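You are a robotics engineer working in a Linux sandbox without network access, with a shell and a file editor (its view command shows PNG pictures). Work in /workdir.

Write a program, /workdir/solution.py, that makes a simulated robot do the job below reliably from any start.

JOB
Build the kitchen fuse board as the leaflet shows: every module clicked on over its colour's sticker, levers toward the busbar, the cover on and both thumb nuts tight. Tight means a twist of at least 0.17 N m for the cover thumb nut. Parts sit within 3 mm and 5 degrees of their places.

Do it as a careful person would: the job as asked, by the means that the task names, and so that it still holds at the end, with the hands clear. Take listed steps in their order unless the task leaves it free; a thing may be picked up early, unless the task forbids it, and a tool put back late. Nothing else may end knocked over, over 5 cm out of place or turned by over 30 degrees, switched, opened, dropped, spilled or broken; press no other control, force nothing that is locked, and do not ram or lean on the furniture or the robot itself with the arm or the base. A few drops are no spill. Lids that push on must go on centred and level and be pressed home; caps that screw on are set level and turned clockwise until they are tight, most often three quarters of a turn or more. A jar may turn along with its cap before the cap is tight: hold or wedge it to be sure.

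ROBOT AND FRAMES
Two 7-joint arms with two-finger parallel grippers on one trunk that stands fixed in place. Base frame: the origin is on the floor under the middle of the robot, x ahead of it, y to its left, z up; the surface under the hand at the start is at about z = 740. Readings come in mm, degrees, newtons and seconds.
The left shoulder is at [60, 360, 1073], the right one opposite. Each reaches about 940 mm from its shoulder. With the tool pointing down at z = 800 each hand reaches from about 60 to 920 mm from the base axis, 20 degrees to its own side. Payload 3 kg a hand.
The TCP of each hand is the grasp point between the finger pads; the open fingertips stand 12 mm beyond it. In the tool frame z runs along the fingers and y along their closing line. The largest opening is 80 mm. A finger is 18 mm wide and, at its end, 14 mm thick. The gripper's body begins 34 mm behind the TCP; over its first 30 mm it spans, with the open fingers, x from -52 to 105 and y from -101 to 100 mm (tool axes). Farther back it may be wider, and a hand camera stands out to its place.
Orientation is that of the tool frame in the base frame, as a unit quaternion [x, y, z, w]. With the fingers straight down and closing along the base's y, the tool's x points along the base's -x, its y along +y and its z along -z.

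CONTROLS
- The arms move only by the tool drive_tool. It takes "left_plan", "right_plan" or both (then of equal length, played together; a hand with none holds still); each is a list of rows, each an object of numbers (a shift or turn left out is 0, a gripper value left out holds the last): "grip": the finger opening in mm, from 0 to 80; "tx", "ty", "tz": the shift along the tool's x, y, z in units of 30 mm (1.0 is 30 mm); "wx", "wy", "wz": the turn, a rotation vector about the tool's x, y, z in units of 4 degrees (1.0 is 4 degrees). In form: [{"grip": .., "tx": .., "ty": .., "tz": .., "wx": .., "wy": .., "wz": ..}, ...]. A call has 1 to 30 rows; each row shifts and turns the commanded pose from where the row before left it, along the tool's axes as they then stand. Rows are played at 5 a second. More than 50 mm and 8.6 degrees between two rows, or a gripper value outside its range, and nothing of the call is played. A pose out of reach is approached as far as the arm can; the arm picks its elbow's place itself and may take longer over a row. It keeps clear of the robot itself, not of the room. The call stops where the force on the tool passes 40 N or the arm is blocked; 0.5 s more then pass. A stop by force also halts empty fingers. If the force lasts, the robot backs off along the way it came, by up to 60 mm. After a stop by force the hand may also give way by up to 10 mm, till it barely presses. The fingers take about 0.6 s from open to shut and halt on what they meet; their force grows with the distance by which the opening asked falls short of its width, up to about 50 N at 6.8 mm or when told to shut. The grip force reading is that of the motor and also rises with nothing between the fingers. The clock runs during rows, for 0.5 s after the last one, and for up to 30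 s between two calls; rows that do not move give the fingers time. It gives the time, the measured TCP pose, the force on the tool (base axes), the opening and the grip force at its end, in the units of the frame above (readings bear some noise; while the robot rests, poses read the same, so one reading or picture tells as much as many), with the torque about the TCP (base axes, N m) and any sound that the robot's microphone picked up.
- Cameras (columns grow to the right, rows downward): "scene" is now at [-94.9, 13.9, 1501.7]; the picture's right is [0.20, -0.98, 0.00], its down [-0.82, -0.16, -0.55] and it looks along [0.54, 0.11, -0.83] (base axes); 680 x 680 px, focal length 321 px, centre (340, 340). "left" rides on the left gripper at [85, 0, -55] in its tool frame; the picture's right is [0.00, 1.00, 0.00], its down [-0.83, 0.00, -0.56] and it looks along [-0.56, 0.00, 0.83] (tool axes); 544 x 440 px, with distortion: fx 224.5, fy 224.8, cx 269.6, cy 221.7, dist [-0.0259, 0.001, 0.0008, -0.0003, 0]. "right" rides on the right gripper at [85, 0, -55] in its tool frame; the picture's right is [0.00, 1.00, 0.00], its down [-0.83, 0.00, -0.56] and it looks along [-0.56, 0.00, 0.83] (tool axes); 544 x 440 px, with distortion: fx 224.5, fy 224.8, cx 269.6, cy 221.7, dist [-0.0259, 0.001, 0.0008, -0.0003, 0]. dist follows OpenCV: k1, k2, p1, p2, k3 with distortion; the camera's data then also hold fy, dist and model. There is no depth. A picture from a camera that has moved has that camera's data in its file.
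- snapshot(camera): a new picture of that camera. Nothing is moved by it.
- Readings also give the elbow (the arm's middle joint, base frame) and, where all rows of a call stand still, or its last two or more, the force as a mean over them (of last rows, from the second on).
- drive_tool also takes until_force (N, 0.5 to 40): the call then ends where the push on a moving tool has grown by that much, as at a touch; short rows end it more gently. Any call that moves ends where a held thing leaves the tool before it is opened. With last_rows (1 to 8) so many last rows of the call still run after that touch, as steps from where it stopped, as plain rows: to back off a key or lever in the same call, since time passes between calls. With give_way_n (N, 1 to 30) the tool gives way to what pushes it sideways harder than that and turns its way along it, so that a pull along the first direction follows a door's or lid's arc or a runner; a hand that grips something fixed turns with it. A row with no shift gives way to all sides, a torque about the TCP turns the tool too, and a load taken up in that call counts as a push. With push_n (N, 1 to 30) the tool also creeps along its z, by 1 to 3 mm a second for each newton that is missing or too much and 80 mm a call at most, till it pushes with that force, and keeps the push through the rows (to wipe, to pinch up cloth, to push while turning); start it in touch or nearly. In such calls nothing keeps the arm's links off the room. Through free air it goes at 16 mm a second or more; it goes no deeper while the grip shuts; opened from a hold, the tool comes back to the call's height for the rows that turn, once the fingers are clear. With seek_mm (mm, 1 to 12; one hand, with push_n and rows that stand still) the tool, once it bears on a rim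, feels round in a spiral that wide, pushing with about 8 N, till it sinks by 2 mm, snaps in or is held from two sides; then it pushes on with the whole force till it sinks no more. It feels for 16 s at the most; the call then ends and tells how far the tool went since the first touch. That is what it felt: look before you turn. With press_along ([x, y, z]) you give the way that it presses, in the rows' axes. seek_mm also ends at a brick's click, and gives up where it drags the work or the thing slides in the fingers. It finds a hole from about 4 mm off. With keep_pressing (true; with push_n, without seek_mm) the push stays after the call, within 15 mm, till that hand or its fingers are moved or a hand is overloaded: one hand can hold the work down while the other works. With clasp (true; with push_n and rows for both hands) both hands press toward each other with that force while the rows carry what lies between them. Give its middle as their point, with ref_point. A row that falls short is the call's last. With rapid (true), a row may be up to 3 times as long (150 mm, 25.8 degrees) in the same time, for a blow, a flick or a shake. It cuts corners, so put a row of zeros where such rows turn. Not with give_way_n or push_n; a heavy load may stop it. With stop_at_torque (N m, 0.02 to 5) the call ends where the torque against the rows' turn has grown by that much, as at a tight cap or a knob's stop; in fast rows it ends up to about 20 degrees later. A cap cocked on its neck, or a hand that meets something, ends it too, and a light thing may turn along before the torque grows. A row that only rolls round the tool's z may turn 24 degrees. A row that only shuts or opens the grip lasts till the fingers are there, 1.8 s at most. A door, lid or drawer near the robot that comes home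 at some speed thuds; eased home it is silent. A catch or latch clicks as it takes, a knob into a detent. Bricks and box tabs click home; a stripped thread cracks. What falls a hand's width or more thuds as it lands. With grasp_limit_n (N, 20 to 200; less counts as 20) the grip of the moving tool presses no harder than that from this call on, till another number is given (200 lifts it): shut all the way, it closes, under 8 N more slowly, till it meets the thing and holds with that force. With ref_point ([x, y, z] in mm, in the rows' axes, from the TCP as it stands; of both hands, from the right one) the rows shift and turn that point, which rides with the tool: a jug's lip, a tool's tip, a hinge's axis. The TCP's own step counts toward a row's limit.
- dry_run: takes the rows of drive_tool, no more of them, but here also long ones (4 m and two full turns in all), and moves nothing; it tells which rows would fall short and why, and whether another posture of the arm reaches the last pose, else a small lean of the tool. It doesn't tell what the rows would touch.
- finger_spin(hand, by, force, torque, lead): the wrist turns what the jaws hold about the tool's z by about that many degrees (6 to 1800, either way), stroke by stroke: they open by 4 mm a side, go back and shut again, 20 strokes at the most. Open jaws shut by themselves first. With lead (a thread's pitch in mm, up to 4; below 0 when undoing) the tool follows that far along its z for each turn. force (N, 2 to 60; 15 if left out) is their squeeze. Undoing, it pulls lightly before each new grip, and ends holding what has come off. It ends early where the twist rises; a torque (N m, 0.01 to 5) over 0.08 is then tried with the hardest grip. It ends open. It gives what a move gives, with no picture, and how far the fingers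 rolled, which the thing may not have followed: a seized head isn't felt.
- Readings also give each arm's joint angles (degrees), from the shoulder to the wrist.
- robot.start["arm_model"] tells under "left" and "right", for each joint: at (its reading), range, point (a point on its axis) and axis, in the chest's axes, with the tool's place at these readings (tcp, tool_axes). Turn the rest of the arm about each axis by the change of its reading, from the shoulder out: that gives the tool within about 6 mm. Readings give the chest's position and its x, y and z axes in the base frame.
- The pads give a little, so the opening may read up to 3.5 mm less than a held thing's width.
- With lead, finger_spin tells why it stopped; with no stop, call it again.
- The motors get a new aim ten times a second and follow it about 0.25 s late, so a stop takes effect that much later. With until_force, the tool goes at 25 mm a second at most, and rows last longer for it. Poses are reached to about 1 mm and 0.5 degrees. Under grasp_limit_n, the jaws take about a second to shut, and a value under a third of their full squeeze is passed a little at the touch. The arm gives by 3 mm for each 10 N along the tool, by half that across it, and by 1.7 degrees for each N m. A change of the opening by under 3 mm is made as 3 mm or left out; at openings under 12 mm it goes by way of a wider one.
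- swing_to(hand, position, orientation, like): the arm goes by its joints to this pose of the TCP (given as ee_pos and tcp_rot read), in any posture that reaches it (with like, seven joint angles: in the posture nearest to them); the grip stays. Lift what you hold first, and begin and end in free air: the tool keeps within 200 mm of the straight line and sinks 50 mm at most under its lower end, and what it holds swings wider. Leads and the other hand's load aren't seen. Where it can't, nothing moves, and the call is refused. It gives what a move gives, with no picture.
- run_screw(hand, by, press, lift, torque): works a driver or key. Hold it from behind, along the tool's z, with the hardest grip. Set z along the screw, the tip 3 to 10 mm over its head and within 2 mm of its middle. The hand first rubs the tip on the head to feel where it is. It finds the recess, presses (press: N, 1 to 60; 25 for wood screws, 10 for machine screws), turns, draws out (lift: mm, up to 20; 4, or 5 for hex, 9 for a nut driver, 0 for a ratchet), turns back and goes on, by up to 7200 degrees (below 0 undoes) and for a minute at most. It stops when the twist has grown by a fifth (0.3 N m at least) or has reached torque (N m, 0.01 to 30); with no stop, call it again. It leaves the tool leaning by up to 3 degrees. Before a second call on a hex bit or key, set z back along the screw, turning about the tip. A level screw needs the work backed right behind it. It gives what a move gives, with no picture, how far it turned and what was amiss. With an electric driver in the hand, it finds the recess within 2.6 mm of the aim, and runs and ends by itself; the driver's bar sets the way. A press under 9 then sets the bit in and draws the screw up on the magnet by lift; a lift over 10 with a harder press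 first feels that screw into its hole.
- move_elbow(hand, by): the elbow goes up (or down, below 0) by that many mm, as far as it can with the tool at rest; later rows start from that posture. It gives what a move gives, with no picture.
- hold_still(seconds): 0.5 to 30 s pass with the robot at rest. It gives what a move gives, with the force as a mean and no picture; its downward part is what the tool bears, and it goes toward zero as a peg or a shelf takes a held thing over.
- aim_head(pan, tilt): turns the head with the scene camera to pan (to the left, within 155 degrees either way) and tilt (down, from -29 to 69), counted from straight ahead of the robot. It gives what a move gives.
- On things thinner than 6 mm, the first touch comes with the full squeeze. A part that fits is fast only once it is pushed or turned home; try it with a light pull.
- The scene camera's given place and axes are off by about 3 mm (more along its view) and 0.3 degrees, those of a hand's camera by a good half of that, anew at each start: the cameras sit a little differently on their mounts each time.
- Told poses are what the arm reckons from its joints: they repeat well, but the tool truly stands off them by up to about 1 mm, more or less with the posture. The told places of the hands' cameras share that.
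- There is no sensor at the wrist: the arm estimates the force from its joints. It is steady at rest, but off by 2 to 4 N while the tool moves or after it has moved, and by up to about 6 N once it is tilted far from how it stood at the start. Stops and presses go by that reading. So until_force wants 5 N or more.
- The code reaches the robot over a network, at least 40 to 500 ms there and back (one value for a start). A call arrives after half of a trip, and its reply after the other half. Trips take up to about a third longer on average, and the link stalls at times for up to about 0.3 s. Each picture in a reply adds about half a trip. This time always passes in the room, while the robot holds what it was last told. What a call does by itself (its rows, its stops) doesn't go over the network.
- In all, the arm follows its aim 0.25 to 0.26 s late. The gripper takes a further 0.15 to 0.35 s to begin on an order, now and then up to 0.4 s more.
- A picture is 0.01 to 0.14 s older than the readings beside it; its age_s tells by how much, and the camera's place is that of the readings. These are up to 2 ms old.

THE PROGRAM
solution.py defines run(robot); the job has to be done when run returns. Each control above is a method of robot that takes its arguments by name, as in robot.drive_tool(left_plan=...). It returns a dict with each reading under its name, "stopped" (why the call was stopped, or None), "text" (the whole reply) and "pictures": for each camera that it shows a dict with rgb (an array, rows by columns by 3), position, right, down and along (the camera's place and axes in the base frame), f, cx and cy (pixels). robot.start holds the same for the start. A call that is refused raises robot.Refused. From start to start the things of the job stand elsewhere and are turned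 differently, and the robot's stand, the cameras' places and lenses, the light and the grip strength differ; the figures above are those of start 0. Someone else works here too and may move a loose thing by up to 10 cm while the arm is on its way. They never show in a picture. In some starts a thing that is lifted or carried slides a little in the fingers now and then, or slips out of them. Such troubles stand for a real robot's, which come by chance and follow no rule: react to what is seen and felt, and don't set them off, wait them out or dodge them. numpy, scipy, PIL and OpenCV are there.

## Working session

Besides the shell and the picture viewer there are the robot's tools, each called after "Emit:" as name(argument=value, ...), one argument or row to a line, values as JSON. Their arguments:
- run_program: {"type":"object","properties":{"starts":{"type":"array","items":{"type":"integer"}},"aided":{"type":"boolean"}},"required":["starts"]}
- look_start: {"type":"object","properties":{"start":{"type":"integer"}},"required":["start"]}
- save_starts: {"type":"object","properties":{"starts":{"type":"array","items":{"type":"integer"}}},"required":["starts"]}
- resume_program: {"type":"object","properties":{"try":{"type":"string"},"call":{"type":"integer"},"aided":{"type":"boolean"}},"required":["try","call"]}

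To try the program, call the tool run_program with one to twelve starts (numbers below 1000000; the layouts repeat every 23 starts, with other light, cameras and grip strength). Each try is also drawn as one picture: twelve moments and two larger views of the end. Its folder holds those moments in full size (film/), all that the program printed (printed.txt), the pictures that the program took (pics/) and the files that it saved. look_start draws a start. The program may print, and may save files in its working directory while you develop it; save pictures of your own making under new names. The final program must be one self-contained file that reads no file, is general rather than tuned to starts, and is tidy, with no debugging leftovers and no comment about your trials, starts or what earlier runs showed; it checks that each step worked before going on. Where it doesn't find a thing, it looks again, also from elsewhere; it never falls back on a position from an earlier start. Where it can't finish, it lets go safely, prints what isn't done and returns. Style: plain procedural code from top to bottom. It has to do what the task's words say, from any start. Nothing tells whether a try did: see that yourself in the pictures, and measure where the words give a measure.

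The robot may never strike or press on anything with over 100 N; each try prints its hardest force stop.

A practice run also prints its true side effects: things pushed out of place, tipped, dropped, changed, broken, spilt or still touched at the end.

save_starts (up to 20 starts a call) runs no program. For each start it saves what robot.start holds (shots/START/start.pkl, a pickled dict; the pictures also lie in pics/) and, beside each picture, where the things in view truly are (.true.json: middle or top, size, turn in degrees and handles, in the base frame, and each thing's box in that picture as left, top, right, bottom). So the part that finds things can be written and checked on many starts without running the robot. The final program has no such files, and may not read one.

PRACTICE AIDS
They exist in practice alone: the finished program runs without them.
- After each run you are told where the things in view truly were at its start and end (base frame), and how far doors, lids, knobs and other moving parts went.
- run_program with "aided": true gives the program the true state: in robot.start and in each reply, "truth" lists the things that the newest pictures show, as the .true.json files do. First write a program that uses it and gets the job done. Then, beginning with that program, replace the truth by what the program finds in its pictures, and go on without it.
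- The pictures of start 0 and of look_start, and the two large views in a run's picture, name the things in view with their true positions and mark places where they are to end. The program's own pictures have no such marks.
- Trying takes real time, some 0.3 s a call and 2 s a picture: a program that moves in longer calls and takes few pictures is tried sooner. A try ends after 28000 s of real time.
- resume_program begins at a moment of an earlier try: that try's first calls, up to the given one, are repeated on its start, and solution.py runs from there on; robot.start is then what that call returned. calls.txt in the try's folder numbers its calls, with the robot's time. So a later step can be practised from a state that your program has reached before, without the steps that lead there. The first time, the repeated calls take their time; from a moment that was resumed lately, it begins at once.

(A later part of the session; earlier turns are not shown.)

View /workdir/start0/pics/000_scene.png

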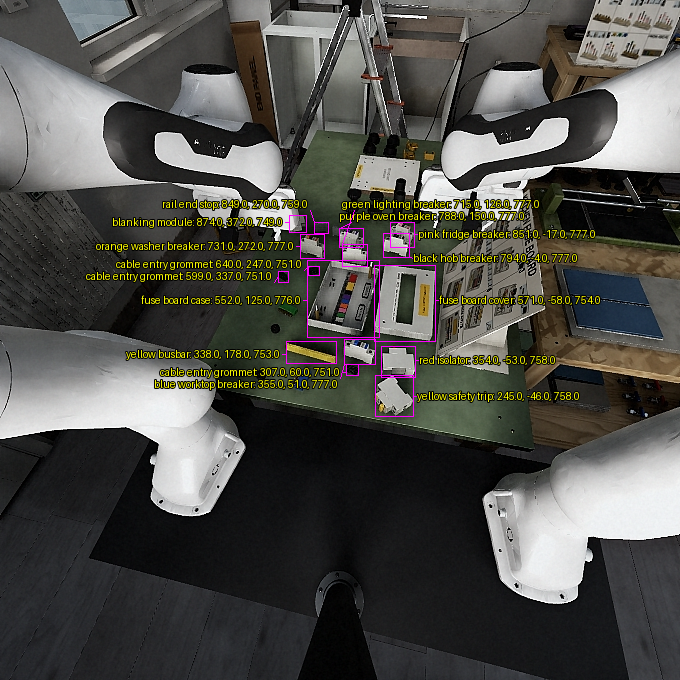

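```bash
cd /workdir && cat tools/mcase.py tools/mparts.py tools/list.py exp/lib0.py exp/e4.py; ls runs/004_start0 | grep png | tr '\n' ' '; ls runs/005_start0 | grep png | tr '\n' ' '; cat shots/0/pics/000_scene.true.json | head -c 2500
```

```text
from fit import *
def case(d):
    g=type('o',(),d); b=[B(-g.L,g.L,-g.W,g.W,0,g.fl)]
    b+=[B(s*g.L,s*(g.L-g.t),-g.W,g.W,0,g.H) for s in (1,-1)]+[B(-g.L,g.L,-g.W,-g.W+g.t,0,g.H),B(-g.L,g.L,g.W,g.W-g.t,0,g.nz)]
    xs=[-g.L,g.n1-g.nw,g.n1+g.nw,g.n2-g.nw,g.n2+g.nw,g.n3-g.nw,g.n3+g.nw,g.L]
    b+=[B(xs[i],xs[i+1],g.W,g.W-g.t,0,g.H) for i in (0,2,4,6)]
    b+=[B(g.rx0,g.rx1,g.ry0,g.ry1,g.rz-1,g.rz,'s')]
    for i,(a,n) in enumerate(((0,2),(2,2),(4,1),(5,1),(6,1),(7,1),(8,1),(9,1),(10,1))):
        b.append(B(g.s0+a*g.sp+g.sg,g.s0+(a+n)*g.sp-g.sg,g.sy0,g.sy1,g.rz+.01,g.rz+.02,'c%d'%i))
    for i in range(9): b.append(B(g.h0+i*g.hp-g.hw,g.h0+i*g.hp+g.hw,g.hy0,g.hy1,g.rz+.01,g.rz+.02,'k'))
    for cx in (g.e1,g.e2):
        for s in (1,-1):
            b.append(B(cx-g.ell,cx+g.ell,g.ey+s*g.ew,g.ey+s*(g.ew+g.et),g.fl,g.ez,'k'))
            b.append(B(cx+s*g.el,cx+s*(g.el+g.et),g.ey-g.eww,g.ey+g.eww,g.fl,g.ez,'k'))
    for s in (1,-1):
        for u in (1,-1): b.append(B(g.bx+s*g.bc-g.bl,g.bx+s*g.bc+g.bl,g.by+u*g.bw,g.by+u*(g.bw+g.et),g.fl,g.bz,'k'))
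        b.append(B(g.bx+s*g.be,g.bx+s*(g.be+g.et),g.by-g.bww,g.by+g.bww,g.fl,g.bz2,'k'))
    return b
dims=dict(L=125,W=80,fl=3,t=3,H=28,nz=8,n1=-51,n2=0,n3=51,nw=12,rx0=-112,rx1=112,ry0=-17.5,ry1=17.5,rz=10.5,s0=-99,sp=18,sg=1.5,sy0=-5.5,sy1=15.5,h0=-100,hp=25,hw=6.5,hy0=-14,hy1=-10,
 e1=-44,e2=44,ey=56,ell=26,el=26.5,ew=7.5,eww=7,et=2,ez=11,bx=7,bc=47,bl=5,by=-52.5,bw=3.5,bz=12,bz2=12,be=70.5,bww=4)
if __name__=='__main__':
    pics=[load('runs/004_start0/c%02d.png'%i) for i in range(27)]
    r=bundle(case,dims,(np.array([552,125,740.]),Rz(177)),pics,fitcal=True,free=['H','rz','nz','n1','n3'],sched=(4,3,2,1.5,1,1))
    r=bundle(case,r['dims'],r['pose'],pics,cal=r['cal'],fitcal=True,free=[k for k in dims if k not in('L',)],sched=(2,1.5,1.5,1,1,.7,.7,.7,.5,.5),posesig=(5,5,.01,.2,.2,3))
    print(r['views'].std(0))
    import pickle; pickle.dump(r,open('view/case.pkl','wb'))
    save('view/a.png',grid([overlay(pics[i],r['uv'][i],950) for i in (1,4,8,18)],2))
from fit import *
import pickle
cal=pickle.load(open('view/case.pkl','rb'))['cal']
G=lambda d:type('o',(),d)
def module(d):
    g=G(d); b=[B(-g.w,g.w,-g.L,g.L,g.gz,g.sh),B(-g.w,g.w,g.g1,g.L,0,g.gz),B(-g.w,g.w,-g.L,g.g0,0,g.gz),B(-g.w,g.w,-g.n,g.n,g.sh,g.nz)]
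    if 'lz' in d: b+=[B(-g.lw,g.lw,g.l0,g.l1,g.nz,g.lz,'c'),B(-g.sw,g.sw,g.s0,g.s1,g.nz+.01,g.nz+.02,'c'),B(-g.kw,g.kw,g.k0,g.k1,g.nz+.01,g.nz+.02,'k')]
    return b
M=dict(w=8.5,L=40,gz=6,sh=48,g0=-18,g1=18,n=22.5,nz=66,lw=6,l0=-13,l1=-5,lz=74,sw=8,s0=15,s1=21,kw=6,k0=-13,k1=2)
def grom(d):
    g=G(d); return [B(-g.L,g.L,s*g.a,s*g.b,0,g.H,'k') for s in(1,-1)]+[B(-g.c,g.c,-g.a,g.a,g.z0,g.H,'k')]
def bus(d):
    g=G(d); return [B(-g.L,g.L,-g.t,g.t,0,g.H,'y')]+[B((i-3.5)*g.p-g.w,(i-3.5)*g.p+g.w,g.t,g.ty,g.z0,g.z1,'c') for i in range(8)]
def bar(d):
    g=G(d); return [B(-g.L,g.L,-g.t,g.t,0,g.H,'g'),B(-g.l,g.l,-g.u,g.u,g.H,g.h,'b')]
def stop(d):
    g=G(d); return [B(-g.w,g.w,-g.L,g.L,g.gz,g.H,'s')]+[B(-g.w,g.w,s*g.g,s*g.L,0,g.gz,'s') for s in(1,-1)]
def cover(d):
    g=G(d); return [B(-g.L,g.L,g.y1,g.W,0,g.H),B(-g.L,g.L,-g.W,g.y0,0,g.H),B(-g.L,g.x0,g.y0,g.y1,0,g.H),B(g.x1,g.L,g.y0,g.y1,0,g.H),B(g.a0,g.a1,g.b0,g.b1,g.H+.01,g.H+.02,'y')]
def go(run,name,n,model,dims,t,R,idx=0,tilt=.2,**kw):
    pics=[load(f'runs/{run}_start0/{nm}{j}.png') for nm in name.split() for j in n]; print(name)
    r=bundle(model,dims,(np.array(t,float),R),pics,cal=cal,free=[],sched=(6,5,4,3,2),posesig=(5,5,.01,tilt,tilt,10),verbose=False,sp=1.5)
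    r=bundle(model,dims,r['pose'],pics,cal=cal,sched=(3,2,2,1.5,1.5,1,1,1,.7,.7),posesig=(2,2,.01,tilt,tilt,3),sp=1.5,dimsig=1.5,**kw)
    for i in idx: ims.append(overlay(pics[i],r['uv'][i],380,.5))
    return r
ims=[]
LY=rv([0,90,0])
go('004','blue',range(4),module,M,[354.5,52,740.2],Rz(169),(0,2,3))
go('004','red',range(4),module,{**M,'w':17.5,'lw':15,'sw':17,'kw':15},np.array([354,-52,757.7])-Rz(-171+180)@LY@[0,0,37],Rz(-171+180)@LY,(0,2))
go('004','grom',range(5),grom,dict(L=15,a=2,b=4.5,H=23,c=12,z0=3),[599,338,740.2],Rz(61),(1,2,3))
go('004','bus',range(5),bus,dict(L=70,t=3,H=27,p=18,w=2.5,ty=12,z0=21,z1=22),np.array([338,179,740.2])+Rz(83)@[0,5,0],Rz(-97),(0,2))
go('005','stop',range(5),stop,dict(w=4.5,L=24,gz=6,H=38,g=18),[849,271,740.2],Rz(-165),(0,2))
go('005','cov covb',(0,2,3),cover,dict(L=125,W=80,H=28,x0=-100,x1=100,y0=-23,y1=23,a0=-65,a1=65,b0=36,b1=64),[570.5,-57,740.2],Rz(180),(0,2))
for nm,t in (('earth',[469,285,754]),('neut',[250,184,754])):
    p=load(f'runs/004_start0/{nm}2.png'); ims.append(ortho(p,t,0,754,-38,38,-38,38,5))
save('view/a.png',grid(ims,5))
import json,sys,glob,pickle
for s in range(23):
    T={}
    seen=[]
    for c in ['scene','left','right']:
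        for t in json.load(open(f'shots/{s}/pics/000_{c}.true.json'))['things']:
            k=(t['name'],tuple(t['centre']))
            if k not in T: T[k]=t
    d=pickle.load(open(f'shots/{s}/start.pkl','rb'))
    print('== start',s,d['left_ee_pos'],d['right_ee_pos'],d['head pan, tilt'],d['chest position'])
    for k,t in T.items(): print('   %-24s'%t['name'],[int(v) for v in t['centre']],[int(v) for v in t['size']],int(t['yaw']),t['tilt'],[int(v) for v in t['foot_top_z']],{a:b for a,b in t.items() if a not in('name','centre','size','yaw','tilt','foot_top_z','box')} or '')
import numpy as np, cv2, json, pickle
from scipy.spatial.transform import Rotation as Rot
np.set_printoptions(precision=1, suppress=True, linewidth=200)
S={}
CAM=np.array([85.,0,-55]); 
def note(r):
    S['r']=r; return r
def pose(h):
    r=S['r']; return np.array(r[h+'_ee_pos'],float), Rot.from_quat(r[h+'_tcp_rot']).as_matrix()
def down(yaw,pitch=0):
    "tool pointing down; yaw 0: tool x = -base x"
    return Rot.from_euler('z',yaw,degrees=True).as_matrix()@np.diag([-1.,1,-1])@Rot.from_euler('y',pitch,degrees=True).as_matrix()
def rows_to(p0,R0,p1,R1,step=45,turn=8,grip=None):
    w=Rot.from_matrix(R0.T@R1).as_rotvec(degrees=True); d=np.array(p1)-p0
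    n=int(max(1,np.ceil(np.linalg.norm(d)/step),np.ceil(np.linalg.norm(w)/turn)))
    rows=[];R=R0
    for i in range(n):
        t=R.T@d/n/30; row=dict(tx=t[0],ty=t[1],tz=t[2],wx=w[0]/n/4,wy=w[1]/n/4,wz=w[2]/n/4)
        row={k:float(v) for k,v in row.items()}
        if grip is not None: row['grip']=float(grip)
        rows.append(row); R=R@Rot.from_rotvec(w/n,degrees=True).as_matrix()
    return rows
def move(h,p,R=None,step=45,turn=8,grip=None,**kw):
    p0,R0=pose(h); R=R0 if R is None else R
    rows=rows_to(p0,R0,p,R,step,turn,grip)
    for i in range(0,len(rows),30):
        r=note(S['robot'].drive_tool(**{h+'_plan':rows[i:i+30]},**kw))
        if r['stopped']: print('STOP',r['stopped']); break
    p1,R1=pose(h)
    print('move',h,np.array(p),'err',p1-p,np.degrees(Rot.from_matrix(R.T@R1).magnitude()).round(1),'F',r[h+'_contact_force'],'q',r[h+'_joint angles'],'t',r['t'],'pics',list(r.get('pictures',{})))
    return r
def swing(h,p,R,like=None):
    kw={} if like is None else dict(like=like)
    r=note(S['robot'].swing_to(hand=h,position=[float(v) for v in p],orientation=[float(v) for v in Rot.from_matrix(R).as_quat()],**kw))
    p1,R1=pose(h)
    print('swing',h,np.array(p),'err',p1-p,'q',r[h+'_joint angles'],'t',r['t'],r['stopped'])
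    return r
def snap(c):
    return S['robot'].snapshot(camera=c)['pictures'][c]
def begin(robot):
    S['robot']=robot; note(robot.start)
def look(h,target,dist,yaw,pitch,name=None,zmin=825):
    R=down(yaw,pitch); al=R@np.array([-.56,0,.83])
    c=np.array(target)-al*dist; p=c-R@CAM
    if p[2]<zmin: p=p-al*(zmin-p[2])/-al[2]
    p0,R0=pose(h)
    move(h,p,R)
    pic=snap(h)
    if name:
        cv2.imwrite(name+'.png',pic['rgb'][:,:,::-1])
        json.dump({k:(v.tolist() if hasattr(v,'tolist') else v) for k,v in pic.items() if k!='rgb'},open(name+'.json','w'))
    return pic
def rz(a): return Rot.from_euler('z',a,degrees=True).as_matrix()
def rep(tag,h='left'):
    r=S['r']; ex=[l for l in r['text'].split('\n') if not any(l.startswith(k) for k in('left_','right_','chest','head','t:','left joints','right joints'))]
    print('##',tag,'t',r['t'],r[h+'_ee_pos'],'F',r[h+'_contact_force'],'T',r[h+'_wrist_torque'],'op',r[h+'_opening'],r[h+'_grasp_force'],'stop',r['stopped'],ex,[k for k in r if not k.startswith(('left_','right_','chest','head')) and k not in('t','text','stopped')])
def go(p,R=None,h='left',step=45,grip=None,**kw):
    p0,R0=pose(h); R=R0 if R is None else R
    rows=rows_to(p0,R0,np.array(p,float),R,step,8,grip)
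    for i in range(0,len(rows),30):
        r=note(S['robot'].drive_tool(**{h+'_plan':rows[i:i+30]},**kw))
        if r['stopped']: break
    return r
def grip(g,h='left',**kw): return note(S['robot'].drive_tool(**{h+'_plan':[dict(grip=g)]},**kw))
def keep(name,c='left'):
    pic=snap(c)
    cv2.imwrite(name+'.png',pic['rgb'][:,:,::-1])
    json.dump({k:(v.tolist() if hasattr(v,'tolist') else v) for k,v in pic.items() if k!='rgb'},open(name+'.json','w'))
def fine(p,R=None):
    for i in range(3):
        go(p,R)
        if np.linalg.norm(pose('left')[0]-p)<.25: break
    rep('fine %d err %s'%(i,pose('left')[0]-p))
T=740.2
CR=rz(176.72); C=lambda x,y,z:np.array([550.93,127.0,T])+CR@[x,y,z]
def up(z=860): p=pose('left')[0]; go([p[0],p[1],z])
def run(robot):
    begin(robot)
    swing('right',[250,-450,1150],down(0))
    # touch the table at several tilts
    go([330,310,850],down(-90),grip=30)
    for pitch in (0,-45,-60,-70,-30,30,40):
        R=down(0 if pitch>0 else 180-360,pitch)
        R=down(-180,pitch) if pitch<0 else down(0,pitch)
        P=np.array([740,345.,0]) if False else np.array([320,330.,0])
        if pitch<0: R=down(-90,pitch); P=np.array([320,235.,0])
        if pitch>0: R=down(-90,pitch); P=np.array([320,245.,0])
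        if pitch==0: R=down(-90); P=np.array([320,240.,0])
        if pitch>=0 or True:
            R=down(0,pitch); P=np.array([760,380.,0]) if pitch<0 else np.array([400,385.,0])
            if pitch<0: P=np.array([785,375.,0])
        break
    for pitch,P,yaw in ((0,[320,260],0),(30,[320,345],90),(40,[320,345],90)):
        up(850); go([P[0],P[1],850],down(yaw,pitch)); go([P[0],P[1],785])
        go([P[0],P[1],738],step=2,until_force=6); rep('touch %d'%pitch)
        note(robot.hold_still(seconds=.5)); rep('rest')
    up(880)
    # grommet
    g=np.array([596.8,338.7,T]); R=down(62.65-180+0)
    go(g+[0,0,100],R,grip=25); keep('g0'); go(g+[0,0,45]); fine(g+[0,0,21],R); keep('g1')
    grip(0); rep('shut'); up(830); rep('lifted'); keep('g2')
    R=down(176.72-180)
    go(C(0,78.5,100),R); go(C(0,78.5,60)); fine(C(0,78.5,21+33),R); keep('g3')
    go(C(0,78.5,21+7-4),step=3,until_force=8); rep('down'); keep('g4')
    note(robot.drive_tool(left_plan=[{}]*8,push_n=20)); rep('push'); keep('g5')
    grip(18); rep('open'); up(850); keep('g6')
    # blue breaker
    m=np.array([353.42,51.58,T]); R=down(168.85-180)
    go(m+[0,0,130],R,grip=62); go(m+[0,0,90]); fine(m+[0,0,61],R); keep('m1')
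    grip(0); rep('shut'); up(900); keep('m2')
    R=down(176.72-180); x=-99+6.5*18
    go(C(x,0,160),R); go(C(x,0,100)); fine(C(x,0,61+18),R); keep('m3')
    go(C(x,0,61),step=2,until_force=8); rep('down'); keep('m4')
    for f in (10,15,20,25,30):
        note(robot.drive_tool(left_plan=[{}]*5,push_n=f)); rep('push %d'%f)
    p=pose('left')[0]; go(p+[0,0,6],step=1,until_force=6); rep('pull')
    grip(55); rep('open'); up(900); keep('m6')
blue0.png blue1.png blue2.png blue3.png bus0.png bus1.png bus2.png bus3.png bus4.png c00.png c01.png c02.png c03.png c04.png c05.png c06.png c07.png c08.png c09.png c10.png c11.png c12.png c13.png c14.png c15.png c16.png c17.png c18.png c19.png c20.png c21.png c22.png c23.png c24.png c25.png c26.png earth0.png earth1.png earth2.png earth3.png earth4.png film.png grom0.png grom1.png grom2.png grom3.png grom4.png neut0.png neut1.png neut2.png neut3.png neut4.png nut0.png nut1.png nut2.png nut3.png nut4.png red0.png red1.png red2.png red3.png yel0.png yel1.png yel2.png yel3.png blank0.png blank1.png blank2.png blank3.png blank4.png cov0.png cov2.png cov3.png covb0.png covb2.png covb3.png f0.png f1.png f2.png f3.png f4.png f5.png f6.png film.png h0.png h1.png h2.png h3.png h4.png h5.png h6.png stop0.png stop1.png stop2.png stop3.png stop4.png {"time_s": 0.0, "things": [{"name": "fuse board case", "centre": [552.0, 125.0, 776.0], "size": [250.0, 160.0, 72.0], "yaw": 177.0, "tilt": 0, "foot_top_z": [740.0, 812.0], "box": [307, 260, 379, 337]}, {"name": "cable entry grommet", "centre": [640.0, 247.0, 751.0], "size": [30.0, 12.0, 23.0], "yaw": 120.0, "tilt": 0, "foot_top_z": [740.0, 763.0], "box": [308, 266, 319, 275]}, {"name": "cable entry grommet", "centre": [599.0, 337.0, 751.0], "size": [30.0, 12.0, 23.0], "yaw": 61.0, "tilt": 0, "foot_top_z":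 [740.0, 763.0], "box": [278, 271, 288, 282]}, {"name": "cable entry grommet", "centre": [307.0, 60.0, 751.0], "size": [30.0, 12.0, 23.0], "yaw": 79.0, "tilt": 0, "foot_top_z": [740.0, 763.0], "box": [346, 364, 358, 375]}, {"name": "yellow busbar", "centre": [338.0, 178.0, 753.0], "size": [140.0, 16.0, 27.0], "yaw": -97.0, "tilt": 0, "foot_top_z": [740.0, 767.0], "box": [286, 341, 336, 363]}, {"name": "fuse board cover", "centre": [571.0, -58.0, 754.0], "size": [250.0, 160.0, 28.0], "yaw": -180.0, "tilt": 0, "foot_top_z": [740.0, 768.0], "box": [374, 265, 435, 341]}, {"name": "red isolator", "centre": [354.0, -53.0, 758.0], "size": [35.0, 80.0, 74.0], "yaw": -171.0, "tilt": 90, "foot_top_z": [740.0, 775.0], "box": [381, 346, 415, 377]}, {"name": "yellow safety trip", "centre": [245.0, -46.0, 758.0], "size": [35.0, 80.0, 74.0], "yaw": -46.0, "tilt": 90, "foot_top_z": [740.0, 775.0], "box": [375, 375, 413, 416]}, {"name": "black hob breaker", "centre": [794.0, -4.0, 777.0], "size": [17.0, 80.0, 74.0], "yaw": 169.0, "tilt": 0, "foot_top_z": [740.0, 814.0], "box": [383, 233, 409, 257]}, {"name": "purple oven breaker", "centre": [788.0, 150.0, 777.0], "size": [17.0, 80.0, 74.0], "yaw": 166.0, "tilt": 0, "foot_top_z": [740.0, 814.0], "box": [339, 228, 363, 247]}, {"name": "blue worktop breaker", "centre": [355.0, 51.0, 777.0], "size": [17.0, 80.0, 74.0], "yaw": 169.0, "tilt": 0, "foot_top_z": [740.0, 814.0], "box": [344, 339, 375, 364]}, {"name": "orange washer breaker", "centre": [731.0, 272.0, 777.0], "size": [17.0, 80.0, 74.0], "yaw": 168.0, "tilt": 0, "foot_top_z": [740.0, 814.0], "box": [300, 234, 324, 258]}, {"name": "pink fridge breaker", "centre": [851.0, -17.0, 777.0], "size": [17.0, 80.0, 74.0], "yaw": 161.0, "tilt": 0, "foot_top_z": [740.0, 814.0], "box": [390, 222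, 414, 247]}, {"name": "green lighting breaker", "centre": [715.0, 126.0, 777.0], "size": [17.0, 80.0, 74.0], "yaw": -180.0, "tilt": 0, "foot_top_z": [740.0, 814.0], "box": [342, 244, 367, 
```

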